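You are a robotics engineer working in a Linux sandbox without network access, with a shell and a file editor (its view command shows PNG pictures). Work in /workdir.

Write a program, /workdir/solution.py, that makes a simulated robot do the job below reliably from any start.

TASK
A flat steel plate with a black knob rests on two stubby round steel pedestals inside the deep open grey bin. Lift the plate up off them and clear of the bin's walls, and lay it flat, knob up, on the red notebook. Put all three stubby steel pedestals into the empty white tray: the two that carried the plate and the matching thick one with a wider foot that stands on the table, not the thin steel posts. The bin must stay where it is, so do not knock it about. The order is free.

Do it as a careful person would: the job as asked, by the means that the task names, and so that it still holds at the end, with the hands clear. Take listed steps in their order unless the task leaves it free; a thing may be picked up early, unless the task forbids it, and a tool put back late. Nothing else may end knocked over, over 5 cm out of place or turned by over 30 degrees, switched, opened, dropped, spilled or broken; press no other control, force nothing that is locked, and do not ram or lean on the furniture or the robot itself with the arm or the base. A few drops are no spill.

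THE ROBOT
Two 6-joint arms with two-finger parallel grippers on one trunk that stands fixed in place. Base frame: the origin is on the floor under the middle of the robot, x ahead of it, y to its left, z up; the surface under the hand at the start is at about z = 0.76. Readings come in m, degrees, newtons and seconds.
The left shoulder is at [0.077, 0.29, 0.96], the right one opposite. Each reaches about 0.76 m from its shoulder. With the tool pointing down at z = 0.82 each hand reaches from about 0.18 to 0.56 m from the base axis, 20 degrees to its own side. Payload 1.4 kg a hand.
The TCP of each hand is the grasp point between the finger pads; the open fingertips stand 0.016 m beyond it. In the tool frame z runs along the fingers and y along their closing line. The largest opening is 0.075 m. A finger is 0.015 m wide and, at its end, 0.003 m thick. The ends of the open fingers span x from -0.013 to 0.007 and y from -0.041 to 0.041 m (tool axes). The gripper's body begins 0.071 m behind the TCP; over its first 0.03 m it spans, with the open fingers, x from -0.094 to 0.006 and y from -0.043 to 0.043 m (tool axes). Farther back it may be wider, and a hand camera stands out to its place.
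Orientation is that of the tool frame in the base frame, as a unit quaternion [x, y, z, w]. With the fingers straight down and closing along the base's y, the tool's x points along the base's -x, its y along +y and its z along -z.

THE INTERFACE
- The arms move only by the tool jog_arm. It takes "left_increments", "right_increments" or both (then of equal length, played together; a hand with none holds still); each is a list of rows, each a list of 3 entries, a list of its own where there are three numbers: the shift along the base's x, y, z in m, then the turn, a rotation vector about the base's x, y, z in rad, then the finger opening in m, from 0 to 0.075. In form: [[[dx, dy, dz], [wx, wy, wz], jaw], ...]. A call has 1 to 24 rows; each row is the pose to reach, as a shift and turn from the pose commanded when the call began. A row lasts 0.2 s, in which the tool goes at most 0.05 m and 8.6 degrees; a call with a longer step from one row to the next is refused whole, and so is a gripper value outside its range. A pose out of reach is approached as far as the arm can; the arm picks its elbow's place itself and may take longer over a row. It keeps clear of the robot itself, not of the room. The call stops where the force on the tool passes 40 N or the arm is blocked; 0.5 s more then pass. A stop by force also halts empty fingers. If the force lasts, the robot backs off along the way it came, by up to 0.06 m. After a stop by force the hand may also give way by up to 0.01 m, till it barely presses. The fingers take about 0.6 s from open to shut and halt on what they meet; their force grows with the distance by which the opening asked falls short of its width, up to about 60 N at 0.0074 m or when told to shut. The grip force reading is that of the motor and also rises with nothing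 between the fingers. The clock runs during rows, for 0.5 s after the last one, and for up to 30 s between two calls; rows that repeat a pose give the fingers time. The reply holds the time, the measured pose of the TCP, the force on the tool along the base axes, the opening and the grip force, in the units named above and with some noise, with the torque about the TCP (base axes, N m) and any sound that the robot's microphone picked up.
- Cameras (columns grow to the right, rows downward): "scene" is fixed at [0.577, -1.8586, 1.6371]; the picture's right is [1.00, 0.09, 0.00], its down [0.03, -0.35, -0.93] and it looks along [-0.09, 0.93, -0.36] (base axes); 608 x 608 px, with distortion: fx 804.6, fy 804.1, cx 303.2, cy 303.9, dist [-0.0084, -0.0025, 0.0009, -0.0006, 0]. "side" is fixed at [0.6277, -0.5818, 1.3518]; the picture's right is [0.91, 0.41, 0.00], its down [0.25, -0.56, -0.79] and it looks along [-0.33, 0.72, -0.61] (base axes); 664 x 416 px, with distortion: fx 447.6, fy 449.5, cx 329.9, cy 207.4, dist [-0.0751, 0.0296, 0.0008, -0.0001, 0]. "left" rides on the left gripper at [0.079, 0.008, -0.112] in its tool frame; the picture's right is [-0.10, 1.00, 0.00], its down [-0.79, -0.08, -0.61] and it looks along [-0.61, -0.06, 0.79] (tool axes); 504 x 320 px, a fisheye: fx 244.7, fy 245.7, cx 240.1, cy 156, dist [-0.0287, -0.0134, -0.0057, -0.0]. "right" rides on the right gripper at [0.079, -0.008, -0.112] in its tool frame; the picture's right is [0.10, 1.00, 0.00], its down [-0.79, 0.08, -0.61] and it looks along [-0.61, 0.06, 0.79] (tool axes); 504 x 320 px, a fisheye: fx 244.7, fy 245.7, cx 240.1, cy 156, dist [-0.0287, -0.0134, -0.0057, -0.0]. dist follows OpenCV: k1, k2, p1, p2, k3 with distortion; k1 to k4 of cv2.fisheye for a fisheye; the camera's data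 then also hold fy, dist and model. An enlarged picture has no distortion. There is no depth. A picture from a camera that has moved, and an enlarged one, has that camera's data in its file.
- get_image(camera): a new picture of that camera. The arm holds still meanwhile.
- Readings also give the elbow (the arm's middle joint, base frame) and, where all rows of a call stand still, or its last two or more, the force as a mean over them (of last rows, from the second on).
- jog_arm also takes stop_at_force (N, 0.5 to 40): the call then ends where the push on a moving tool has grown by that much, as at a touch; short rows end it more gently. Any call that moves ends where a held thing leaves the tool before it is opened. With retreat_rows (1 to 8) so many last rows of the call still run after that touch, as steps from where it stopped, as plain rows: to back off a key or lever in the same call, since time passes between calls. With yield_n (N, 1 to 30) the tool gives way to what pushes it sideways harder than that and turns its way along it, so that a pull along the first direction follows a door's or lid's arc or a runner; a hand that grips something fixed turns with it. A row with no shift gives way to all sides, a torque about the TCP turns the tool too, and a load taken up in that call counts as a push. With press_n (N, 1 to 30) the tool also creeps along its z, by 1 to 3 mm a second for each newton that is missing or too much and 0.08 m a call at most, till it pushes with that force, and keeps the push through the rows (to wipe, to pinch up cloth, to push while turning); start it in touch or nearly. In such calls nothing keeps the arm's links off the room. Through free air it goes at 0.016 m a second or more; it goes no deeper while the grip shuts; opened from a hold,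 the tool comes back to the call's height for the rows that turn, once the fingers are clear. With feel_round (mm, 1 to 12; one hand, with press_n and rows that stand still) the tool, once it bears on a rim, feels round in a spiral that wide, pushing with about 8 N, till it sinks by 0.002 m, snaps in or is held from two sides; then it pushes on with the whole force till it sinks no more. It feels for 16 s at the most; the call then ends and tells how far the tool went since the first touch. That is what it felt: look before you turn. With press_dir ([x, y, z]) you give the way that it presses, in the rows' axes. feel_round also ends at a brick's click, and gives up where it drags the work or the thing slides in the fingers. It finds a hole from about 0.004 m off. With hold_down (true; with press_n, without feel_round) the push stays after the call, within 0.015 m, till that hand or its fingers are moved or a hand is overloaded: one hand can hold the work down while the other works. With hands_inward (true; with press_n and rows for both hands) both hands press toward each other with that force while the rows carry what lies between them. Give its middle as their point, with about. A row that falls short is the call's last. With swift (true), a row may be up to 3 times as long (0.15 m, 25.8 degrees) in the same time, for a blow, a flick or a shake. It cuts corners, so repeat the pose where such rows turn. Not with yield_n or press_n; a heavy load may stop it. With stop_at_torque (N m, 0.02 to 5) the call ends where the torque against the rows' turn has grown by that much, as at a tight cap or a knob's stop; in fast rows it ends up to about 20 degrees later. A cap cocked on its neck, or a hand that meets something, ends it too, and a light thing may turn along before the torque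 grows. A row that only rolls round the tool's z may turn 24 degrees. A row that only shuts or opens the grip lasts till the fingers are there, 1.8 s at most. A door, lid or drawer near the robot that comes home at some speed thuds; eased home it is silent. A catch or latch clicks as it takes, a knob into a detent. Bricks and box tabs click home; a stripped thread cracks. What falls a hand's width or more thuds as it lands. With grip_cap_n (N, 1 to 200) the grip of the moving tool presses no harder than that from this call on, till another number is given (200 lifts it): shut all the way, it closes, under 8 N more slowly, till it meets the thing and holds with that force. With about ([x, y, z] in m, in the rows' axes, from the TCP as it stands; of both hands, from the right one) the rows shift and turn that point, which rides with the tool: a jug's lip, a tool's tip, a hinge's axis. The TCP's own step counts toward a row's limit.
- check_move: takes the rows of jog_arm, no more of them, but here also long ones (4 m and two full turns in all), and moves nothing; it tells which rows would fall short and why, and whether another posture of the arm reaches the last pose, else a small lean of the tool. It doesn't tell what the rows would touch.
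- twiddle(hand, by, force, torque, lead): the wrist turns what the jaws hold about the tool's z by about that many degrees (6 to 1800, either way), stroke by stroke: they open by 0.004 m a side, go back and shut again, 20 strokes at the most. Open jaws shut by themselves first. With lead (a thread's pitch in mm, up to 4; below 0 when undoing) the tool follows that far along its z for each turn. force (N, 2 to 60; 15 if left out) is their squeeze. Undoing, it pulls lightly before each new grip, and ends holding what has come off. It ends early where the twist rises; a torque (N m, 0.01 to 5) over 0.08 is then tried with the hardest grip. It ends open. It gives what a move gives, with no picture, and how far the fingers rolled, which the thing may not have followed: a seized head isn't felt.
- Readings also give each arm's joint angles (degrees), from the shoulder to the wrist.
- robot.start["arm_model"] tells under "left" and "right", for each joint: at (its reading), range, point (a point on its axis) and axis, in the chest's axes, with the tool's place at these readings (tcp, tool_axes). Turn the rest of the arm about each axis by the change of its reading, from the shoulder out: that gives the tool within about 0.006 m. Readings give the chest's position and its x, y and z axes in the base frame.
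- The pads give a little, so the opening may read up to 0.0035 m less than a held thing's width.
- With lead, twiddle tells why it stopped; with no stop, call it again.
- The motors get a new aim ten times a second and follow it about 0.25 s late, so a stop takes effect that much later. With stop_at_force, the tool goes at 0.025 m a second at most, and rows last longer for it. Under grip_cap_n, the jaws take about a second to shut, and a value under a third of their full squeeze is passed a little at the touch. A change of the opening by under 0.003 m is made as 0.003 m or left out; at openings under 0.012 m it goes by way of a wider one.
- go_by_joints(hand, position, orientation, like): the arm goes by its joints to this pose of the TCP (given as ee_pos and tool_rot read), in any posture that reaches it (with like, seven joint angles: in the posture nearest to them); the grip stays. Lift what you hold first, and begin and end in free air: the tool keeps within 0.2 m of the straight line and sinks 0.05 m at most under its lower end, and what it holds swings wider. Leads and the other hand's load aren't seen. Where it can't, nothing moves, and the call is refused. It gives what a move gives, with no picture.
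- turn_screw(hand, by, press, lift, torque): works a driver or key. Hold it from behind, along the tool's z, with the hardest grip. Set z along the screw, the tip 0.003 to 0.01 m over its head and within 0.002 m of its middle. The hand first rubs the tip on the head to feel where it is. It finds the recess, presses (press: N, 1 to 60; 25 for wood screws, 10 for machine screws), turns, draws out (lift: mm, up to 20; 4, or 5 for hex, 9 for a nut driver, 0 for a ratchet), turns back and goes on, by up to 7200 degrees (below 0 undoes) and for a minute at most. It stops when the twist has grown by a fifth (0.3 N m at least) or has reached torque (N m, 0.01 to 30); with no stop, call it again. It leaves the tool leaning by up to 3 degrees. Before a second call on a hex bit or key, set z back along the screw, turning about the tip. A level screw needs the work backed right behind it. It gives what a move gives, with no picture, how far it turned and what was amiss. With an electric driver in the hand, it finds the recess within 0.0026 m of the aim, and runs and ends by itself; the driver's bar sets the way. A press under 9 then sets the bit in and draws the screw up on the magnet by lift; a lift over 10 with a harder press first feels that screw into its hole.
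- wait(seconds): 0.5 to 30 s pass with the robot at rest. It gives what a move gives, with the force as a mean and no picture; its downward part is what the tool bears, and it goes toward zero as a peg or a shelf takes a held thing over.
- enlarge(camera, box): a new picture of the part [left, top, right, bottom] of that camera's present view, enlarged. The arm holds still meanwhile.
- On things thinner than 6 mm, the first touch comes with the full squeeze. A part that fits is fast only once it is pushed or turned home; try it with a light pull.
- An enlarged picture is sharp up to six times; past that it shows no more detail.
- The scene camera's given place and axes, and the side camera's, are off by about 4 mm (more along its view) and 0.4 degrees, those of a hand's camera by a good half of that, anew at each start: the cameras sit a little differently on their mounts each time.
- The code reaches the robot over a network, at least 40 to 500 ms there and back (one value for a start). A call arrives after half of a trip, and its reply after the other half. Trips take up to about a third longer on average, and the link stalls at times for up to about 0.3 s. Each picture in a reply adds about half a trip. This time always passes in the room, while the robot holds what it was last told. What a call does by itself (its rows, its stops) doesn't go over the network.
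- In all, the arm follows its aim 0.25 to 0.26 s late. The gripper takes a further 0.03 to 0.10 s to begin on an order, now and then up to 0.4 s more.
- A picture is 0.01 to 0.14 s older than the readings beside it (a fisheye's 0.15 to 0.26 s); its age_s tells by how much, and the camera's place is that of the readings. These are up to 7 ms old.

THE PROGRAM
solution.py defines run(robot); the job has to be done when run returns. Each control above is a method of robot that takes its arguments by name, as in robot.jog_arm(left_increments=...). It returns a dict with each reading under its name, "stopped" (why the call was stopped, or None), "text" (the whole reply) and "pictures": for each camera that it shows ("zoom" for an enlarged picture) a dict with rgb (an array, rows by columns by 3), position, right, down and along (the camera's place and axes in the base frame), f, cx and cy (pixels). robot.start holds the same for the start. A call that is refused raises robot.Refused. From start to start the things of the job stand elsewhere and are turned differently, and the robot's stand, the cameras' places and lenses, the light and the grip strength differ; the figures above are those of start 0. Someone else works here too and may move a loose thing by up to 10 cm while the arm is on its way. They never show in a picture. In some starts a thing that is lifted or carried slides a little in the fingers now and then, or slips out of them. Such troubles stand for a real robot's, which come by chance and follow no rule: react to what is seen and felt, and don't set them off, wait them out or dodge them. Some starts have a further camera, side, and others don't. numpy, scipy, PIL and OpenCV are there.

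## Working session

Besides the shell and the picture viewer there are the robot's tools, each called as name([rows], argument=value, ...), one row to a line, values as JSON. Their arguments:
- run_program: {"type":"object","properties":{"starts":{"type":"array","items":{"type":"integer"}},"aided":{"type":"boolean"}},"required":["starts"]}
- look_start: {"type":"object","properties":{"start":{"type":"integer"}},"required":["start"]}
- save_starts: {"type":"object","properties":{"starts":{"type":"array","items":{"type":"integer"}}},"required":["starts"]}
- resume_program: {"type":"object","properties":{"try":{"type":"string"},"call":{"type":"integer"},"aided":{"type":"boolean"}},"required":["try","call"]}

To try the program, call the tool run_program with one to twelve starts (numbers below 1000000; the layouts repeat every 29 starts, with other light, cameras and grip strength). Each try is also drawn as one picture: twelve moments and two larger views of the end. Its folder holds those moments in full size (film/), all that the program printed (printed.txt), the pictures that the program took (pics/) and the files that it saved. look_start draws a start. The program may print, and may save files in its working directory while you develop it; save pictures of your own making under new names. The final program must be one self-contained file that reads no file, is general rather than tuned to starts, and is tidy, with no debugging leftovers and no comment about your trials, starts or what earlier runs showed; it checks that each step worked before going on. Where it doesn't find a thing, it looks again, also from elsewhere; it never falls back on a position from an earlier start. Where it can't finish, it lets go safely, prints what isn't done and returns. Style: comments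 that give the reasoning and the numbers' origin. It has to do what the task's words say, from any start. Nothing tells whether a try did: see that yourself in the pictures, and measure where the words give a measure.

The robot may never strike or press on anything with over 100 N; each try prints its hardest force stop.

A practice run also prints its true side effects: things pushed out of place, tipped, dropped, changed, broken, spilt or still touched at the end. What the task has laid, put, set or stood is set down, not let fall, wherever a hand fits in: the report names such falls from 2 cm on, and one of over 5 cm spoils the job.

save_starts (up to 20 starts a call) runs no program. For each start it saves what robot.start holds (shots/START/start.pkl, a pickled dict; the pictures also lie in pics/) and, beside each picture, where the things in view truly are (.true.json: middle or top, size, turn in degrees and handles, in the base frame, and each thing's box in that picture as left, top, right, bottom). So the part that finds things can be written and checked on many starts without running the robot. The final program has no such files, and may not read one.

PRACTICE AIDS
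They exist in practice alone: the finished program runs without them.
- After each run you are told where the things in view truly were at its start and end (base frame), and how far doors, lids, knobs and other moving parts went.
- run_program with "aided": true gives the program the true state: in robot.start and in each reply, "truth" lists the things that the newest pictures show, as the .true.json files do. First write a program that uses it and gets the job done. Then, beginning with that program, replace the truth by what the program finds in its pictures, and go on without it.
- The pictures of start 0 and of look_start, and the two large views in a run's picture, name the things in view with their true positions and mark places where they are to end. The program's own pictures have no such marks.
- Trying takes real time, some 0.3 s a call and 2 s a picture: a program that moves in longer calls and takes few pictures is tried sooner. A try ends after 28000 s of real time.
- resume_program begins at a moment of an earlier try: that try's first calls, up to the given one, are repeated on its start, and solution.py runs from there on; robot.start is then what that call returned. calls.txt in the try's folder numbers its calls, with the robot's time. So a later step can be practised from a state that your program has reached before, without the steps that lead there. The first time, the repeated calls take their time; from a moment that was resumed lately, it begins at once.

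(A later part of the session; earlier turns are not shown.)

```bash
cd /workdir && cat > dev_truth.py <<'EOF'
import json,glob,pickle,sys
for s in range(40):
    st=pickle.load(open(f'shots/{s}/start.pkl','rb'))
    T={}
    for f in glob.glob(f'shots/{s}/pics/*.true.json'):
        for t in json.load(open(f))['things']:
            if 'centre' in t: T.setdefault(t['name'],t)
    print(s,list(st['pictures']), 'L',st['left_ee_pos'],'R',st['right_ee_pos'],st['chest position'])
    for n,t in T.items():
        if n in ('thumbscrew','upper mirror knob','lower mirror knob','long optical post','short optical post'): continue
        print('   ',n,t['centre'],t.get('size'),t.get('yaw'),t.get('foot_top_z'))
EOF
python3 dev_truth.py | head -330
```

```text
0 ['scene', 'right', 'left', 'side'] L [0.3025, 0.1425, 1.0079] R [0.3377, -0.2014, 0.9594] [-0.0, -0.0001, 0.9601]
    bath lid [0.5, -0.155, 0.816] [0.165, 0.116, 0.028] -90.0 [0.802, 0.83]
    notebook [0.461, 0.238, 0.766] [0.155, 0.21, 0.013] 173.0 [0.76, 0.773]
    tall pedestal [0.368, -0.015, 0.779] [0.032, 0.032, 0.038] 73.0 [0.76, 0.798]
    parts bin [0.5, -0.15, 0.822] [0.15, 0.235, 0.125] 0.0 [0.76, 0.885]
    drying tray [0.51, 0.05, 0.769] [0.15, 0.11, 0.018] 0.0 [0.76, 0.778]
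    post rack [0.66, -0.23, 0.773] [0.17, 0.04, 0.026] -90.0 [0.76, 0.786]
    lid [0.685, 0.235, 0.943] [0.036, 0.036, 0.016] -90.0 [0.935, 0.951]
    screw tray [0.67, -0.05, 0.771] [0.11, 0.08, 0.022] -90.0 [0.76, 0.782]
1 ['scene', 'right', 'left', 'side'] L [0.3089, 0.129, 0.9914] R [0.3498, -0.1809, 0.9596] [0.0001, -0.0, 0.9599]
    bath lid [0.45, -0.155, 0.816] [0.165, 0.116, 0.028] -90.0 [0.802, 0.83]
    notebook [0.458, 0.238, 0.766] [0.155, 0.21, 0.013] 87.0 [0.76, 0.773]
    tall pedestal [0.353, 0.046, 0.779] [0.032, 0.032, 0.038] 174.0 [0.76, 0.798]
    parts bin [0.45, -0.15, 0.822] [0.15, 0.235, 0.125] 0.0 [0.76, 0.885]
    drying tray [0.46, 0.05, 0.769] [0.15, 0.11, 0.018] 0.0 [0.76, 0.778]
    post rack [0.61, -0.23, 0.773] [0.17, 0.04, 0.026] -90.0 [0.76, 0.786]
    lid [0.635, 0.235, 0.943] [0.036, 0.036, 0.016] -90.0 [0.935, 0.951]
    screw tray [0.62, -0.05, 0.771] [0.11, 0.08, 0.022] -90.0 [0.76, 0.782]
2 ['scene', 'right', 'left', 'side'] L [0.3102, 0.12, 0.9873] R [0.2714, -0.4497, 0.9909] [-0.0001, -0.0001, 0.96]
    bath lid [0.45, -0.105, 0.816] [0.165, 0.116, 0.028] -90.0 [0.802, 0.83]
    notebook [0.457, 0.311, 0.766] [0.155, 0.21, 0.013] 175.0 [0.76, 0.773]
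    tall pedestal [0.331, 0.019, 0.779] [0.032, 0.032, 0.038] 128.0 [0.76, 0.798]
    drying tray [0.46, 0.1, 0.769] [0.15, 0.11, 0.018] 0.0 [0.76, 0.778]
    parts bin [0.45, -0.1, 0.822] [0.15, 0.235, 0.125] 0.0 [0.76, 0.885]
    lid [0.62, 0.11, 0.81] [0.044, 0.044, 0.013] -90.0 [0.803, 0.816]
    crystal jar [0.62, 0.11, 0.786] [0.052, 0.052, 0.053] -90.0 [0.76, 0.813]
    doubling crystal [0.62, 0.11, 0.769] [0.02, 0.01, 0.01] -70.0 [0.764, 0.774]
    lab beaker [0.635, 0.19, 0.807] [0.075, 0.071, 0.095] -90.0 [0.76, 0.855]
    cured mirror [0.583, -0.5, 0.768] [0.035, 0.035, 0.017] -98.0 [0.76, 0.777]
    deionised water bottle [0.635, 0.285, 0.854] [0.074, 0.074, 0.188] -90.0 [0.76, 0.948]
3 ['scene', 'right', 'left', 'side'] L [0.3166, 0.1047, 0.9609] R [0.2578, -0.469, 1.0132] [-0.0001, 0.0001, 0.9601]
    bath lid [0.5, -0.155, 0.816] [0.165, 0.116, 0.028] -90.0 [0.802, 0.83]
    notebook [0.437, 0.273, 0.766] [0.155, 0.21, 0.013] -168.0 [0.76, 0.773]
    tall pedestal [0.367, 0.046, 0.779] [0.032, 0.032, 0.038] -135.0 [0.76, 0.798]
    drying tray [0.51, 0.05, 0.769] [0.15, 0.11, 0.018] 0.0 [0.76, 0.778]
    parts bin [0.5, -0.15, 0.822] [0.15, 0.235, 0.125] 0.0 [0.76, 0.885]
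    lid [0.67, 0.06, 0.81] [0.044, 0.044, 0.013] -90.0 [0.803, 0.816]
    crystal jar [0.67, 0.06, 0.786] [0.052, 0.052, 0.053] -90.0 [0.76, 0.813]
    lab beaker [0.685, 0.14, 0.807] [0.075, 0.071, 0.095] -90.0 [0.76, 0.855]
    deionised water bottle [0.685, 0.235, 0.854] [0.074, 0.074, 0.188] -90.0 [0.76, 0.948]
    screw tray [0.67, -0.05, 0.771] [0.11, 0.08, 0.022] -90.0 [0.76, 0.782]
4 ['scene', 'right', 'left', 'side'] L [0.2574, 0.0874, 1.0125] R [0.3358, -0.2071, 0.9594] [-0.0001, -0.0001, 0.9601]
    bath lid [0.5, -0.155, 0.816] [0.165, 0.116, 0.028] -90.0 [0.802, 0.83]
    notebook [0.504, 0.267, 0.766] [0.155, 0.21, 0.013] 43.0 [0.76, 0.773]
    tall pedestal [0.371, -0.055, 0.779] [0.032, 0.032, 0.038] 9.0 [0.76, 0.798]
    parts bin [0.5, -0.15, 0.822] [0.15, 0.235, 0.125] 0.0 [0.76, 0.885]
    drying tray [0.528, 0.045, 0.769] [0.15, 0.11, 0.018] 6.0 [0.76, 0.778]
    post rack [0.66, -0.23, 0.773] [0.17, 0.04, 0.026] -90.0 [0.76, 0.786]
    screw tray [0.67, -0.05, 0.771] [0.11, 0.08, 0.022] -90.0 [0.76, 0.782]
5 ['scene', 'right', 'left', 'side'] L [0.3054, 0.1319, 0.96] R [0.346, -0.1902, 0.9597] [-0.0001, 0.0, 0.96]
    bath lid [0.55, -0.155, 0.816] [0.165, 0.116, 0.028] -90.0 [0.802, 0.83]
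    notebook [0.564, 0.248, 0.766] [0.155, 0.21, 0.013] -24.0 [0.76, 0.773]
    tall pedestal [0.421, -0.004, 0.779] [0.032, 0.032, 0.038] -8.0 [0.76, 0.798]
    parts bin [0.55, -0.15, 0.822] [0.15, 0.235, 0.125] 0.0 [0.76, 0.885]
    drying tray [0.56, 0.05, 0.769] [0.15, 0.11, 0.018] 0.0 [0.76, 0.778]
    post rack [0.71, -0.23, 0.773] [0.17, 0.04, 0.026] -90.0 [0.76, 0.786]
    lid [0.735, 0.235, 0.943] [0.036, 0.036, 0.016] -90.0 [0.935, 0.951]
    screw tray [0.72, -0.05, 0.771] [0.11, 0.08, 0.022] -90.0 [0.76, 0.782]
6 ['scene', 'right', 'left', 'side'] L [0.3153, 0.1128, 0.96] R [0.3489, -0.1854, 0.9592] [0.0001, -0.0002, 0.9601]
    bath lid [0.5, -0.155, 0.816] [0.165, 0.116, 0.028] -90.0 [0.802, 0.83]
    notebook [0.46, 0.213, 0.766] [0.155, 0.21, 0.013] 98.0 [0.76, 0.773]
    tall pedestal [0.366, 0.074, 0.779] [0.032, 0.032, 0.038] 60.0 [0.76, 0.798]
    parts bin [0.5, -0.15, 0.822] [0.15, 0.235, 0.125] 0.0 [0.76, 0.885]
    drying tray [0.51, 0.05, 0.769] [0.15, 0.11, 0.018] 0.0 [0.76, 0.778]
    post rack [0.66, -0.23, 0.773] [0.17, 0.04, 0.026] -90.0 [0.76, 0.786]
    lid [0.685, 0.235, 0.943] [0.036, 0.036, 0.016] -90.0 [0.935, 0.951]
    screw tray [0.67, -0.05, 0.771] [0.11, 0.08, 0.022] -90.0 [0.76, 0.782]
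7 ['scene', 'right', 'left', 'side'] L [0.3043, 0.1305, 0.9985] R [0.351, -0.1792, 0.9597] [-0.0001, -0.0, 0.96]
    bath lid [0.5, -0.155, 0.816] [0.165, 0.116, 0.028] -90.0 [0.802, 0.83]
    notebook [0.441, 0.283, 0.766] [0.155, 0.21, 0.013] -27.0 [0.76, 0.773]
    tall pedestal [0.398, 0.014, 0.779] [0.032, 0.032, 0.038] -6.0 [0.76, 0.798]
    parts bin [0.5, -0.15, 0.822] [0.15, 0.235, 0.125] 0.0 [0.76, 0.885]
    drying tray [0.51, 0.05, 0.769] [0.15, 0.11, 0.018] 0.0 [0.76, 0.778]
    post rack [0.66, -0.23, 0.773] [0.17, 0.04, 0.026] -90.0 [0.76, 0.786]
    screw tray [0.67, -0.05, 0.771] [0.11, 0.08, 0.022] -90.0 [0.76, 0.782]
    lid [0.685, 0.235, 0.943] [0.036, 0.036, 0.016] -90.0 [0.935, 0.951]
8 ['scene', 'right', 'left', 'side'] L [0.2662, 0.0577, 0.9599] R [0.2441, -0.4855, 1.0036] [-0.0, 0.0001, 0.9601]
    bath lid [0.55, -0.205, 0.816] [0.165, 0.116, 0.028] -90.0 [0.802, 0.83]
    notebook [0.569, 0.294, 0.766] [0.155, 0.21, 0.013] -83.0 [0.76, 0.773]
    tall pedestal [0.453, -0.044, 0.779] [0.032, 0.032, 0.038] 161.0 [0.76, 0.798]
    drying tray [0.56, 0.0, 0.769] [0.15, 0.11, 0.018] 0.0 [0.76, 0.778]
    parts bin [0.55, -0.2, 0.822] [0.15, 0.235, 0.125] 0.0 [0.76, 0.885]
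9 ['scene', 'right', 'left', 'side'] L [0.2691, 0.052, 0.9599] R [0.3577, -0.2297, 0.9597] [0.0, 0.0001, 0.96]
    bath lid [0.45, -0.205, 0.816] [0.165, 0.116, 0.028] -90.0 [0.802, 0.83]
    notebook [0.381, 0.279, 0.766] [0.155, 0.21, 0.013] -90.0 [0.76, 0.773]
    tall pedestal [0.317, -0.109, 0.779] [0.032, 0.032, 0.038] 31.0 [0.76, 0.798]
    parts bin [0.45, -0.2, 0.822] [0.15, 0.235, 0.125] 0.0 [0.76, 0.885]
    drying tray [0.452, -0.01, 0.769] [0.15, 0.11, 0.018] 0.0 [0.76, 0.778]
    post rack [0.61, -0.28, 0.773] [0.17, 0.04, 0.026] -90.0 [0.76, 0.786]
    screw tray [0.62, -0.1, 0.771] [0.11, 0.08, 0.022] -90.0 [0.76, 0.782]
10 ['scene', 'right', 'left', 'side'] L [0.3085, 0.1267, 1.0015] R [0.2573, -0.4675, 0.9576] [0.0002, 0.0001, 0.9601]
    bath lid [0.5, -0.155, 0.816] [0.165, 0.116, 0.028] -90.0 [0.802, 0.83]
    notebook [0.45, 0.247, 0.766] [0.155, 0.21, 0.013] 131.0 [0.76, 0.773]
    tall pedestal [0.5, -0.2, 0.783] [0.032, 0.032, 0.038] -90.0 [0.764, 0.802]
    drying tray [0.51, 0.05, 0.769] [0.15, 0.11, 0.018] 0.0 [0.76, 0.778]
    parts bin [0.5, -0.15, 0.822] [0.15, 0.235, 0.125] 0.0 [0.76, 0.885]
    lid [0.685, 0.235, 0.943] [0.036, 0.036, 0.016] -90.0 [0.935, 0.951]
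    deionised water bottle [0.685, 0.235, 0.854] [0.074, 0.074, 0.188] -90.0 [0.76, 0.948]
    lab beaker [0.685, 0.14, 0.807] [0.075, 0.071, 0.095] -90.0 [0.76, 0.855]
    crystal jar [0.67, 0.06, 0.786] [0.052, 0.052, 0.053] -90.0 [0.76, 0.813]
    cured mirror [0.633, -0.55, 0.768] [0.035, 0.035, 0.017] -98.0 [0.76, 0.777]
    doubling crystal [0.67, 0.06, 0.769] [0.02, 0.01, 0.01] -70.0 [0.764, 0.774]
11 ['scene', 'right', 'left', 'side'] L [0.3234, 0.0865, 0.9599] R [0.243, -0.4892, 0.9579] [-0.0001, 0.0001, 0.96]
    bath lid [0.5, -0.205, 0.816] [0.165, 0.116, 0.028] -90.0 [0.802, 0.83]
    notebook [0.504, 0.279, 0.766] [0.155, 0.21, 0.013] -128.0 [0.76, 0.773]
    tall pedestal [0.384, -0.035, 0.779] [0.032, 0.032, 0.038] 87.0 [0.76, 0.798]
    drying tray [0.51, 0.0, 0.769] [0.15, 0.11, 0.018] 0.0 [0.76, 0.778]
    parts bin [0.5, -0.2, 0.822] [0.15, 0.235, 0.125] 0.0 [0.76, 0.885]
    lid [0.685, 0.185, 0.943] [0.036, 0.036, 0.016] -90.0 [0.935, 0.951]
    deionised water bottle [0.685, 0.185, 0.854] [0.074, 0.074, 0.188] -90.0 [0.76, 0.948]
    lab beaker [0.685, 0.09, 0.807] [0.075, 0.071, 0.095] -90.0 [0.76, 0.855]
    crystal jar [0.67, 0.01, 0.786] [0.052, 0.052, 0.053] -90.0 [0.76, 0.813]
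    screw tray [0.67, -0.1, 0.771] [0.11, 0.08, 0.022] -90.0 [0.76, 0.782]
12 ['scene', 'right', 'left', 'side'] L [0.3208, 0.0924, 0.9606] R [0.2484, -0.4784, 0.9886] [0.0001, 0.0001, 0.9601]
    bath lid [0.55, -0.205, 0.816] [0.165, 0.116, 0.028] -90.0 [0.802, 0.83]
    notebook [0.503, 0.284, 0.766] [0.155, 0.21, 0.013] 76.0 [0.76, 0.773]
    tall pedestal [0.438, 0.053, 0.779] [0.032, 0.032, 0.038] 54.0 [0.76, 0.798]
    drying tray [0.567, 0.029, 0.769] [0.15, 0.11, 0.018] -123.0 [0.76, 0.778]
    parts bin [0.55, -0.2, 0.822] [0.15, 0.235, 0.125] 0.0 [0.76, 0.885]
    lid [0.735, 0.185, 0.943] [0.036, 0.036, 0.016] -90.0 [0.935, 0.951]
    deionised water bottle [0.735, 0.185, 0.854] [0.074, 0.074, 0.188] -90.0 [0.76, 0.948]
    lab beaker [0.735, 0.09, 0.807] [0.075, 0.071, 0.095] -90.0 [0.76, 0.855]
    crystal jar [0.72, 0.01, 0.786] [0.052, 0.052, 0.053] -90.0 [0.76, 0.813]
13 ['scene', 'right', 'left', 'side'] L [0.3173, 0.108, 0.9603] R [0.2439, -0.4833, 1.0186] [0.0001, -0.0001, 0.9602]
    bath lid [0.5, -0.205, 0.816] [0.165, 0.116, 0.028] -90.0 [0.802, 0.83]
    notebook [0.441, 0.305, 0.766] [0.155, 0.21, 0.013] -176.0 [0.76, 0.773]
    tall pedestal [0.382, -0.056, 0.779] [0.032, 0.032, 0.038] 9.0 [0.76, 0.798]
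    drying tray [0.501, 0.002, 0.769] [0.15, 0.11, 0.018] -177.0 [0.76, 0.778]
    lid [0.685, 0.185, 0.943] [0.036, 0.036, 0.016] -90.0 [0.935, 0.951]
    parts bin [0.5, -0.2, 0.822] [0.15, 0.235, 0.125] 0.0 [0.76, 0.885]
    deionised water bottle [0.685, 0.185, 0.854] [0.074, 0.074, 0.188] -90.0 [0.76, 0.948]
    lab beaker [0.685, 0.09, 0.807] [0.075, 0.071, 0.095] -90.0 [0.76, 0.855]
    crystal jar [0.67, 0.01, 0.786] [0.052, 0.052, 0.053] -90.0 [0.76, 0.813]
14 ['scene', 'right', 'left', 'side'] L [0.3336, 0.213, 0.9588] R [0.2785, -0.4397, 1.0078] [-0.0001, 0.0001, 0.9598]
    bath lid [0.5, -0.105, 0.816] [0.165, 0.116, 0.028] -90.0 [0.802, 0.83]
    notebook [0.465, 0.345, 0.766] [0.155, 0.21, 0.013] 120.0 [0.76, 0.773]
    tall pedestal [0.385, 0.149, 0.779] [0.032, 0.032, 0.038] 130.0 [0.76, 0.798]
    drying tray [0.516, 0.124, 0.769] [0.15, 0.11, 0.018] 33.0 [0.76, 0.778]
    lid [0.685, 0.285, 0.943] [0.036, 0.036, 0.016] -90.0 [0.935, 0.951]
    deionised water bottle [0.685, 0.285, 0.854] [0.074, 0.074, 0.188] -90.0 [0.76, 0.948]
    parts bin [0.5, -0.1, 0.822] [0.15, 0.235, 0.125] 0.0 [0.76, 0.885]
    lab beaker [0.685, 0.19, 0.807] [0.075, 0.071, 0.095] -90.0 [0.76, 0.855]
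    crystal jar [0.67, 0.11, 0.786] [0.052, 0.052, 0.053] -90.0 [0.76, 0.813]
    doubling crystal [0.67, 0.11, 0.769] [0.02, 0.01, 0.01] -70.0 [0.764, 0.774]
    cured mirror [0.633, -0.5, 0.768] [0.035, 0.035, 0.017] -98.0 [0.76, 0.777]
15 ['scene', 'right', 'left', 'side'] L [0.3149, 0.109, 0.96] R [0.3275, -0.2178, 0.9594] [-0.0001, 0.0, 0.9602]
    bath lid [0.45, -0.205, 0.816] [0.165, 0.116, 0.028] -90.0 [0.802, 0.83]
    notebook [0.436, 0.226, 0.766] [0.155, 0.21, 0.013] 78.0 [0.76, 0.773]
    tall pedestal [0.344, 0.049, 0.779] [0.032, 0.032, 0.038] 132.0 [0.76, 0.798]
    parts bin [0.45, -0.2, 0.822] [0.15, 0.235, 0.125] 0.0 [0.76, 0.885]
    drying tray [0.46, 0.0, 0.769] [0.15, 0.11, 0.018] 0.0 [0.76, 0.778]
    lid [0.635, 0.185, 0.943] [0.036, 0.036, 0.016] -90.0 [0.935, 0.951]
    post rack [0.61, -0.28, 0.773] [0.17, 0.04, 0.026] -90.0 [0.76, 0.786]
    deionised water bottle [0.635, 0.185, 0.854] [0.074, 0.074, 0.188] -90.0 [0.76, 0.948]
    lab beaker [0.635, 0.09, 0.807] [0.075, 0.071, 0.095] -90.0 [0.76, 0.855]
    crystal jar [0.62, 0.01, 0.786] [0.052, 0.052, 0.053] -90.0 [0.76, 0.813]
16 ['scene', 'right', 'left', 'side'] L [0.2595, 0.0813, 1.0145] R [0.2624, -0.4664, 1.0102] [-0.0001, -0.0002, 0.96]
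    bath lid [0.55, -0.155, 0.816] [0.165, 0.116, 0.028] -90.0 [0.802, 0.83]
    notebook [0.537, 0.318, 0.766] [0.155, 0.21, 0.013] 38.0 [0.76, 0.773]
    tall pedestal [0.424, -0.022, 0.779] [0.032, 0.032, 0.038] -89.0 [0.76, 0.798]
    drying tray [0.497, 0.092, 0.769] [0.15, 0.11, 0.018] -174.0 [0.76, 0.778]
    parts bin [0.55, -0.15, 0.822] [0.15, 0.235, 0.125] 0.0 [0.76, 0.885]
17 ['scene', 'right', 'left', 'side'] L [0.3246, 0.0818, 0.9597] R [0.2489, -0.4829, 0.9578] [0.0001, 0.0001, 0.9599]
    bath lid [0.55, -0.205, 0.816] [0.165, 0.116, 0.028] -90.0 [0.802, 0.83]
    notebook [0.524, 0.226, 0.766] [0.155, 0.21, 0.013] 179.0 [0.76, 0.773]
    tall pedestal [0.413, 0.094, 0.779] [0.032, 0.032, 0.038] -3.0 [0.76, 0.798]
    drying tray [0.56, 0.0, 0.769] [0.15, 0.11, 0.018] 0.0 [0.76, 0.778]
    parts bin [0.55, -0.2, 0.822] [0.15, 0.235, 0.125] 0.0 [0.76, 0.885]
    lid [0.735, 0.185, 0.943] [0.036, 0.036, 0.016] -90.0 [0.935, 0.951]
    crystal jar [0.72, 0.01, 0.786] [0.052, 0.052, 0.053] -90.0 [0.76, 0.813]
    lab beaker [0.735, 0.09, 0.807] [0.075, 0.071, 0.095] -90.0 [0.76, 0.855]
    deionised water bottle [0.735, 0.185, 0.854] [0.074, 0.074, 0.188] -90.0 [0.76, 0.948]
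    doubling crystal [0.72, 0.01, 0.769] [0.02, 0.01, 0.01] -70.0 [0.764, 0.774]
18 ['scene', 'right', 'left', 'side'] L [0.3303, 0.2186, 0.963] R [0.2764, -0.4423, 1.0095] [0.0, -0.0001, 0.9601]
    bath lid [0.45, -0.105, 0.816] [0.165, 0.116, 0.028] -90.0 [0.802, 0.83]
    notebook [0.395, 0.32, 0.766] [0.155, 0.21, 0.013] -23.0 [0.76, 0.773]
    tall pedestal [0.318, 0.116, 0.779] [0.032, 0.032, 0.038] -90.0 [0.76, 0.798]
    drying tray [0.46, 0.1, 0.769] [0.15, 0.11, 0.018] 0.0 [0.76, 0.778]
    lid [0.635, 0.285, 0.943] [0.036, 0.036, 0.016] -90.0 [0.935, 0.951]
    deionised water bottle [0.635, 0.285, 0.854] [0.074, 0.074, 0.188] -90.0 [0.76, 0.948]
    lab beaker [0.635, 0.19, 0.807] [0.075, 0.071, 0.095] -90.0 [0.76, 0.855]
    crystal jar [0.62, 0.11, 0.786] [0.052, 0.052, 0.053] -90.0 [0.76, 0.813]
    doubling crystal [0.62, 0.11, 0.769] [0.02, 0.01, 0.01] -70.0 [0.764, 0.774]
    parts bin [0.45, -0.1, 0.822] [0.15, 0.235, 0.125] 0.0 [0.76, 0.885]
    cured mirror [0.583, -0.5, 0.768] [0.035, 0.035, 0.017] -98.0 [0.76, 0.777]
19 ['scene', 'right', 'left', 'side'] L [0.3566, 0.1718, 0.9603] R [0.2601, -0.4687, 0.9959] [-0.0001, 0.0001, 0.96]
    bath lid [0.55, -0.155, 0.816] [0.165, 0.116, 0.028] -90.0 [0.802, 0.83]
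    notebook [0.521, 0.315, 0.766] [0.155, 0.21, 0.013] 56.0 [0.76, 0.773]
    tall pedestal [0.418, 0.01, 0.779] [0.032, 0.032, 0.038] -160.0 [0.76, 0.798]
    drying tray [0.56, 0.05, 0.769] [0.15, 0.11, 0.018] 0.0 [0.76, 0.778]
    lid [0.735, 0.235, 0.943] [0.036, 0.036, 0.016] -90.0 [0.935, 0.951]
    deionised water bottle [0.735, 0.235, 0.854] [0.074, 0.074, 0.188] -90.0 [0.76, 0.948]
    parts bin [0.55, -0.15, 0.822] [0.15, 0.235, 0.125] 0.0 [0.76, 0.885]
    lab beaker [0.735, 0.14, 0.807] [0.075, 0.071, 0.095] -90.0 [0.76, 0.855]
    crystal jar [0.72, 0.06, 0.786] [0.052, 0.052, 0.053] -90.0 [0.76, 0.813]
20 ['scene', 'right', 'left', 'side'] L [0.3172, 0.1016, 0.9618] R [0.2589, -0.4651, 0.9572] [-0.0001, -0.0001, 0.9599]
    bath lid [0.45, -0.205, 0.816] [0.165, 0.116, 0.028] -90.0 [0.802, 0.83]
    notebook [0.471, 0.302, 0.766] [0.155, 0.21, 0.013] 18.0 [0.76, 0.773]
    tall pedestal [0.335, 0.101, 0.779] [0.032, 0.032, 0.038] -74.0 [0.76, 0.798]
    drying tray [0.467, 0.069, 0.769] [0.15, 0.11, 0.018] 174.0 [0.76, 0.778]
    lid [0.635, 0.185, 0.943] [0.036, 0.036, 0.016] -90.0 [0.935, 0.951]
    parts bin [0.45, -0.2, 0.822] [0.15, 0.235, 0.125] 0.0 [0.76, 0.885]
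    deionised water bottle [0.635, 0.185, 0.854] [0.074, 0.074, 0.188] -90.0 [0.76, 0.948]
    lab beaker [0.635, 0.09, 0.807] [0.075, 0.071, 0.095] -90.0 [0.76, 0.855]
    crystal jar [0.62, 0.01, 0.786] [0.052, 0.052, 0.053] -90.0 [0.76, 0.813]
    cured mirror [0.583, -0.6, 0.768] [0.035, 0.035, 0.017] -98.0 [0.76, 0.777]
21 ['scene', 'right', 'left', 'side'] L [0.3032, 0.1402, 0.9594] R [0.2709, -0.4544, 0.9578] [-0.0002, 0.0001, 0.9599]
    bath lid [0.5, -0.105, 0.816] [0.165, 0.116, 0.028] -90.0 [0.802, 0.83]
    notebook [0.439, 0.293, 0.766] [0.155, 0.21, 0.013] -105.0 [0.76, 0.773]
    tall pedestal [0.387, -0.021, 0.779] [0.032, 0.032, 0.038] 129.0 [0.76, 0.798]
    drying tray [0.522, 0.092, 0.769] [0.15, 0.11, 0.018] -2.0 [0.76, 0.778]
    parts bin [0.5, -0.1, 0.822] [0.15, 0.235, 0.125] 0.0 [0.76, 0.885]
    lid [0.67, 0.11, 0.81] [0.044, 0.044, 0.013] -90.0 [0.803, 0.816]
    crystal jar [0.67, 0.11, 0.786] [0.052, 0.052, 0.053] -90.0 [0.76, 0.813]
    cured mirror [0.633, -0.5, 0.768] [0.035, 0.035, 0.017] -98.0 [0.76, 0.777]
    lab beaker [0.685, 0.19, 0.807] [0.075, 0.071, 0.095] -90.0 [0.76, 0.855]
    deionised water bottle [0.685, 0.285, 0.854] [0.074, 0.074, 0.188] -90.0 [0.76, 0.948]
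    screw tray [0.67, 0.0, 0.771] [0.11, 0.08, 0.022] -90.0 [0.76, 0.782]
22 ['scene', 'right', 'left', 'side'] L [0.3131, 0.112, 0.9598] R [0.2674, -0.4541, 0.9992] [0.0, 0.0, 0.96]
    bath lid [0.55, -0.105, 0.816] [0.165, 0.116, 0.028] -90.0 [0.802, 0.83]
    notebook [0.553, 0.298, 0.766] [0.155, 0.21, 0.013] 114.0 [0.76, 0.773]
    tall pedestal [0.43, -0.007, 0.779] [0.032, 0.032, 0.038] 16.0 [0.76, 0.798]
    drying tray [0.56, 0.1, 0.769] [0.15, 0.11, 0.018] 0.0 [0.76, 0.778]
    parts bin [0.55, -0.1, 0.822] [0.15, 0.235, 0.125] 0.0 [0.76, 0.885]
    lid [0.72, 0.11, 0.81] [0.044, 0.044, 0.013] -90.0 [0.803, 0.816]
    crystal jar [0.72, 0.11, 0.786] [0.052, 0.052, 0.053] -90.0 [0.76, 0.813]
23 ['scene', 'right', 'left', 'side'] L [0.3095, 0.1237, 0.9603] R [0.2659, -0.4607, 1.006] [-0.0, 0.0, 0.9599]
    bath lid [0.5, -0.155, 0.816] [0.165, 0.116, 0.028] -90.0 [0.802, 0.83]
    notebook [0.477, 0.306, 0.766] [0.155, 0.21, 0.013] -177.0 [0.76, 0.773]
    tall pedestal [0.387, 0.16, 0.779] [0.032, 0.032, 0.038] 139.0 [0.76, 0.798]
    drying tray [0.51, 0.05, 0.769] [0.15, 0.11, 0.018] 0.0 [0.76, 0.778]
    parts bin [0.5, -0.15, 0.822] [0.15, 0.235, 0.125] 0.0 [0.76, 0.885]
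    lid [0.685, 0.235, 0.943] [0.036, 0.036, 0.016] -90.0 [0.935, 0.951]
    lab beaker [0.685, 0.14, 0.807] [0.075, 0.071, 0.095] -90.0 [0.76, 0.855]
    crystal jar [0.67, 0.06, 0.786] [0.052, 0.052, 0.053] -90.0 [0.76, 0.813]
    deionised water bottle [0.685, 0.235, 0.854] [0.074, 0.074, 0.188] -90.0 [0.76, 0.948]
    screw tray [0.67, -0.05, 0.771] [0.11, 0.08, 0.022] -90.0 [0.76, 0.782]
    cured mirror [0.633, -0.55, 0.768] [0.035, 0.035, 0.017] -98.0 [0.76, 0.777]
24 ['scene', 'right', 'left', 'side'] L [0.3235, 0.0873, 0.9597] R [0.3354, -0.208, 0.9809] [0.0001, -0.0, 0.9601]
    bath lid [0.5, -0.205, 0.816] [0.165, 0.116, 0.028] -90.0 [0.802, 0.83]
    notebook [0.508, 0.172, 0.766] [0.155, 0.21, 0.013] 79.0 [0.76, 0.773]
    tall pedestal [0.38, 0.04, 0.779] [0.032, 0.032, 0.038] -27.0 [0.76, 0.798]
    parts bin [0.5, -0.2, 0.822] [0.15, 0.235, 0.125] 0.0 [0.76, 0.885]
    drying tray [0.5, 0.003, 0.769] [0.15, 0.11, 0.018] 176.0 [0.76, 0.778]
    lid [0.685, 0.185, 0.943] [0.036, 0.036, 0.016] -90.0 [0.935, 0.951]
    deionised water bottle [0.685, 0.185, 0.854] [0.074, 0.074, 0.188] -90.0 [0.76, 0.948]
    post rack [0.66, -0.28, 0.773] [0.17, 0.04, 0.026] -90.0 [0.76, 0.786]
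    lab beaker [0.685, 0.09, 0.807] [0.075, 0.071, 0.095] -90.0 [0.76, 0.855]
    crystal jar [0.67, 0.01, 0.786] [0.052, 0.052, 0.053] -90.0 [0.76, 0.813]
25 ['scene', 'right', 'left', 'side'] L [0.3124, 0.1233, 0.9953] R [0.246, -0.4843, 0.9582] [0.0001, -0.0001, 0.96]
    bath lid [0.5, -0.205, 0.816] [0.165, 0.116, 0.028] -90.0 [0.802, 0.83]
    notebook [0.457, 0.22, 0.766] [0.155, 0.21, 0.013] -85.0 [0.76, 0.773]
    tall pedestal [0.384, -0.006, 0.779] [0.032, 0.032, 0.038] -28.0 [0.76, 0.798]
    drying tray [0.521, 0.019, 0.769] [0.15, 0.11, 0.018] 177.0 [0.76, 0.778]
    lid [0.685, 0.185, 0.943] [0.036, 0.036, 0.016] -90.0 [0.935, 0.951]
    deionised water bottle [0.685, 0.185, 0.854] [0.074, 0.074, 0.188] -90.0 [0.76, 0.948]
    lab beaker [0.685, 0.09, 0.807] [0.075, 0.071, 0.095] -90.0 [0.76, 0.855]
    parts bin [0.5, -0.2, 0.822] [0.15, 0.235, 0.125] 0.0 [0.76, 0.885]
    crystal jar [0.67, 0.01, 0.786] [0.052, 0.052, 0.053] -90.0 [0.76, 0.813]
    doubling crystal [0.67, 0.01, 0.769] [0.02, 0.01, 0.01] -70.0 [0.764, 0.774]
    cured mirror [0.633, -0.6, 0.768] [0.035, 0.035, 0.017] -98.0 [0.76, 0.777]
26 ['scene', 'right', 'left', 'side'] L [0.2984, 0.1511, 0.9861] R [0.2623, -0.4667, 0.9882] [-0.0, 0.0, 0.96]
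    bath lid [0.5, -0.155, 0.816] [0.165, 0.116, 0.028] -90.0 [0.802, 0.83]
    notebook [0.44, 0.277, 0.766] [0.155, 0.21, 0.013] 5.0 [0.76, 0.773]
    tall pedestal [0.39, -0.023, 0.779] [0.032, 0.032, 0.038] 56.0 [0.76, 0.798]
    drying tray [0.53, 0.07, 0.769] [0.15, 0.11, 0.018] -4.0 [0.76, 0.778]
    lid [0.685, 0.235, 0.943] [0.036, 0.036, 0.016] -90.0 [0.935, 0.951]
    parts bin [0.5, -0.15, 0.822] [0.15, 0.235, 0.125] 0.0 [0.76, 0.885]
    deionised water bottle [0.685, 0.235, 0.854] [0.074, 0.074, 0.188] -90.0 [0.76, 0.948]
    lab beaker [0.685, 0.14, 0.807] [0.075, 0.071, 0.095] -90.0 [0.76, 0.855]
    crystal jar [0.67, 0.06, 0.786] [0.052, 0.052, 0.053] -90.0 [0.76, 0.813]
    cured mirror [0.633, -0.55, 0.768] [0.035, 0.035, 0.017] -98.0 [0.76, 0.777]
27 ['scene', 'right', 'left', 'side'] L [0.2815, 0.1784, 1.0] R [0.2763, -0.4427, 0.9571] [-0.0001, -0.0002, 0.9598]
    bath lid [0.45, -0.105, 0.816] [0.165, 0.116, 0.028] -90.0 [0.802, 0.83]
    notebook [0.377, 0.296, 0.766] [0.155, 0.21, 0.013] 10.0 [0.76, 0.773]
    tall pedestal [0.318, 0.1, 0.779] [0.032, 0.032, 0.038] 88.0 [0.76, 0.798]
    drying tray [0.485, 0.099, 0.769] [0.15, 0.11, 0.018] -10.0 [0.76, 0.778]
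    cured mirror [0.583, -0.5, 0.768] [0.035, 0.035, 0.017] -98.0 [0.76, 0.777]
    lid [0.635, 0.285, 0.943] [0.036, 0.036, 0.016] -90.0 [0.935, 0.951]
    parts bin [0.45, -0.1, 0.822] [0.15, 0.235, 0.125] 0.0 [0.76, 0.885]
    deionised water bottle [0.635, 0.285, 0.854] [0.074, 0.074, 0.188] -90.0 [0.76, 0.948]
    lab beaker [0.635, 0.19, 0.807] [0.075, 0.071, 0.095] -90.0 [0.76, 0.855]
    crystal jar [0.62, 0.11, 0.786] [0.052, 0.052, 0.053] -90.0 [0.76, 0.813]
    waveplate lever [0.664, -0.528, 0.854] None None None
    hex key [0.585, -0.64, 0.762] [0.095, 0.036, 0.005] -90.0 [0.76, 0.765]
28 ['scene', 'right', 'left', 'side'] L [0.3668, 0.2321, 0.9595] R [0.2737, -0.45, 0.99] [0.0001, 0.0001, 0.96]
    bath lid [0.45, -0.105, 0.816] [0.165, 0.116, 0.028] -90.0 [0.802, 0.83]
    notebook [0.449, 0.341, 0.766] [0.155, 0.21, 0.013] -129.0 [0.76, 0.773]
    tall pedestal [0.335, 0.034, 0.779] [0.032, 0.032, 0.038] 87.0 [0.76, 0.798]
    drying tray [0.46, 0.1, 0.769] [0.15, 0.11, 0.018] 0.0 [0.76, 0.778]
    lid [0.635, 0.285, 0.943] [0.036, 0.036, 0.016] -90.0 [0.935, 0.951]
    deionised water bottle [0.635, 0.285, 0.854] [0.074, 0.074, 0.188] -90.0 [0.76, 0.948]
    lab beaker [0.635, 0.19, 0.807] [0.075, 0.071, 0.095] -90.0 [0.76, 0.855]
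    crystal jar [0.62, 0.11, 0.786] [0.052, 0.052, 0.053] -90.0 [0.76, 0.813]
    doubling crystal [0.62, 0.11, 0.769] [0.02, 0.01, 0.01] -70.0 [0.764, 0.774]
    parts bin [0.45, -0.1, 0.822] [0.15, 0.235, 0.125] 0.0 [0.76, 0.885]
    cured mirror [0.583, -0.5, 0.768] [0.035, 0.035, 0.017] -98.0 [0.76, 0.777]
29 ['scene', 'right', 'left', 'side'] L [0.3086, 0.1239, 0.9595] R [0.339, -0.1991, 0.9597] [0.0002, 0.0001, 0.96]
    bath lid [0.5, -0.155, 0.816] [0.165, 0.116, 0.028] -90.0 [0.802, 0.83]
    notebook [0.461, 0.238, 0.766] [0.155, 0.21, 0.013] 173.0 [0.76, 0.773]
    tall pedestal [0.368, -0.015, 0.779] [0.032, 0.032, 0.038] 73.0 [0.76, 0.798]
    parts bin [0.5, -0.15, 0.822] [0.15, 0.235, 0.125] 0.0 [0.76, 0.885]
    drying tray [0.51, 0.05, 0.769] [0.15, 0.11, 0.018] 0.0 [0.76, 0.778]
    post rack [0.66, -0.23, 0.773] [0.17, 0.04, 0.026] -90.0 [0.76, 0.786]
    lid [0.685, 0.235, 0.943] [0.036, 0.036, 0.016] -90.0 [0.935, 0.951]
    crystal jar [0.67, 0.06, 0.786] [0.052, 0.052, 0.053] -90.0 [0.76, 0.813]
    lab beaker [0.685, 0.14, 0.807] [0.075, 0.071, 0.095] -90.0 [0.76, 0.855]
30 ['scene', 'right', 'left', 'side'] L [0.3024, 0.1434, 1.0096] R [0.2558, -0.4722, 0.9574] [-0.0001, -0.0002, 0.9602]
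    bath lid [0.45, -0.155, 0.816] [0.165, 0.116, 0.028] -90.0 [0.802, 0.83]
    notebook [0.458, 0.238, 0.766] [0.155, 0.21, 0.013] 87.0 [0.76, 0.773]
    tall pedestal [0.353, 0.046, 0.779] [0.032, 0.032, 0.038] 174.0 [0.76, 0.798]
    drying tray [0.46, 0.05, 0.769] [0.15, 0.11, 0.018] 0.0 [0.76, 0.778]
    lid [0.635, 0.235, 0.943] [0.036, 0.036, 0.016] -90.0 [0.935, 0.951]
    deionised water bottle [0.635, 0.235, 0.854] [0.074, 0.074, 0.188] -90.0 [0.76, 0.948]
    parts bin [0.45, -0.15, 0.822] [0.15, 0.235, 0.125] 0.0 [0.76, 0.885]
    cured mirror [0.583, -0.55, 0.768] [0.035, 0.035, 0.017] -98.0 [0.76, 0.777]
    lab beaker [0.635, 0.14, 0.807] [0.075, 0.071, 0.095] -90.0 [0.76, 0.855]
    crystal jar [0.62, 0.06, 0.786] [0.052, 0.052, 0.053] -90.0 [0.76, 0.813]
    waveplate lever [0.663, -0.579, 0.854] None None None
31 ['scene', 'right', 'left', 'side'] L [0.3511, 0.1821, 0.9597] R [0.2692, -0.4509, 0.9581] [0.0001, -0.0001, 0.9601]
    bath lid [0.45, -0.105, 0.816] [0.165, 0.116, 0.028] -90.0 [0.802, 0.83]
    notebook [0.457, 0.311, 0.766] [0.155, 0.21, 0.013] 175.0 [0.76, 0.773]
    tall pedestal [0.331, 0.019, 0.779] [0.032, 0.032, 0.038] 128.0 [0.76, 0.798]
    drying tray [0.46, 0.1, 0.769] [0.15, 0.11, 0.018] 0.0 [0.76, 0.778]
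    lid [0.635, 0.285, 0.943] [0.036, 0.036, 0.016] -90.0 [0.935, 0.951]
    lab beaker [0.635, 0.19, 0.807] [0.075, 0.071, 0.095] -90.0 [0.76, 0.855]
    deionised water bottle [0.635, 0.285, 0.854] [0.074, 0.074, 0.188] -90.0 [0.76, 0.948]
    crystal jar [0.62, 0.11, 0.786] [0.052, 0.052, 0.053] -90.0 [0.76, 0.813]
    parts bin [0.45, -0.1, 0.822] [0.15, 0.235, 0.125] 0.0 [0.76, 0.885]
    cured mirror [0.583, -0.5, 0.768] [0.035, 0.035, 0.017] -98.0 [0.76, 0.777]Exception ignored on flushing sys.stdout:
BrokenPipeError: [Errno 32] Broken pipe
```

```bash
cd /workdir && mkdir -p v && cat > dev_mont.py <<'EOF'
import sys,cv2,numpy as np
def mont(files,out,cols=3,scale=1.0,labels=None):
    ims=[cv2.imread(f) if isinstance(f,str) else f for f in files]
    ims=[cv2.resize(i,None,fx=scale,fy=scale,interpolation=cv2.INTER_CUBIC if scale>1 else cv2.INTER_AREA) for i in ims]
    h=max(i.shape[0] for i in ims); w=max(i.shape[1] for i in ims)
    rows=(len(ims)+cols-1)//cols
    M=np.zeros((rows*h,cols*w,3),np.uint8)
    for k,i in enumerate(ims):
        i=i.copy()
        if labels: cv2.putText(i,str(labels[k]),(4,16),0,0.55,(0,255,255),2)
        M[k//cols*h:k//cols*h+i.shape[0],k%cols*w:k%cols*w+i.shape[1]]=i
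    cv2.imwrite(out,M)
EOF
python3 -c "
from dev_mont import mont
S=[0,1,2,3,4,5,6,7,8]
mont([f'shots/{s}/pics/000_side.png' for s in S],'v/side.png',3,0.9,S)
mont([f'shots/{s}/pics/000_scene.png' for s in S],'v/scene.png',3,0.9,S)
mont([f'shots/{s}/pics/000_left.png' for s in S],'v/left.png',3,1.1,S)
"
```

```text
(no output)
```

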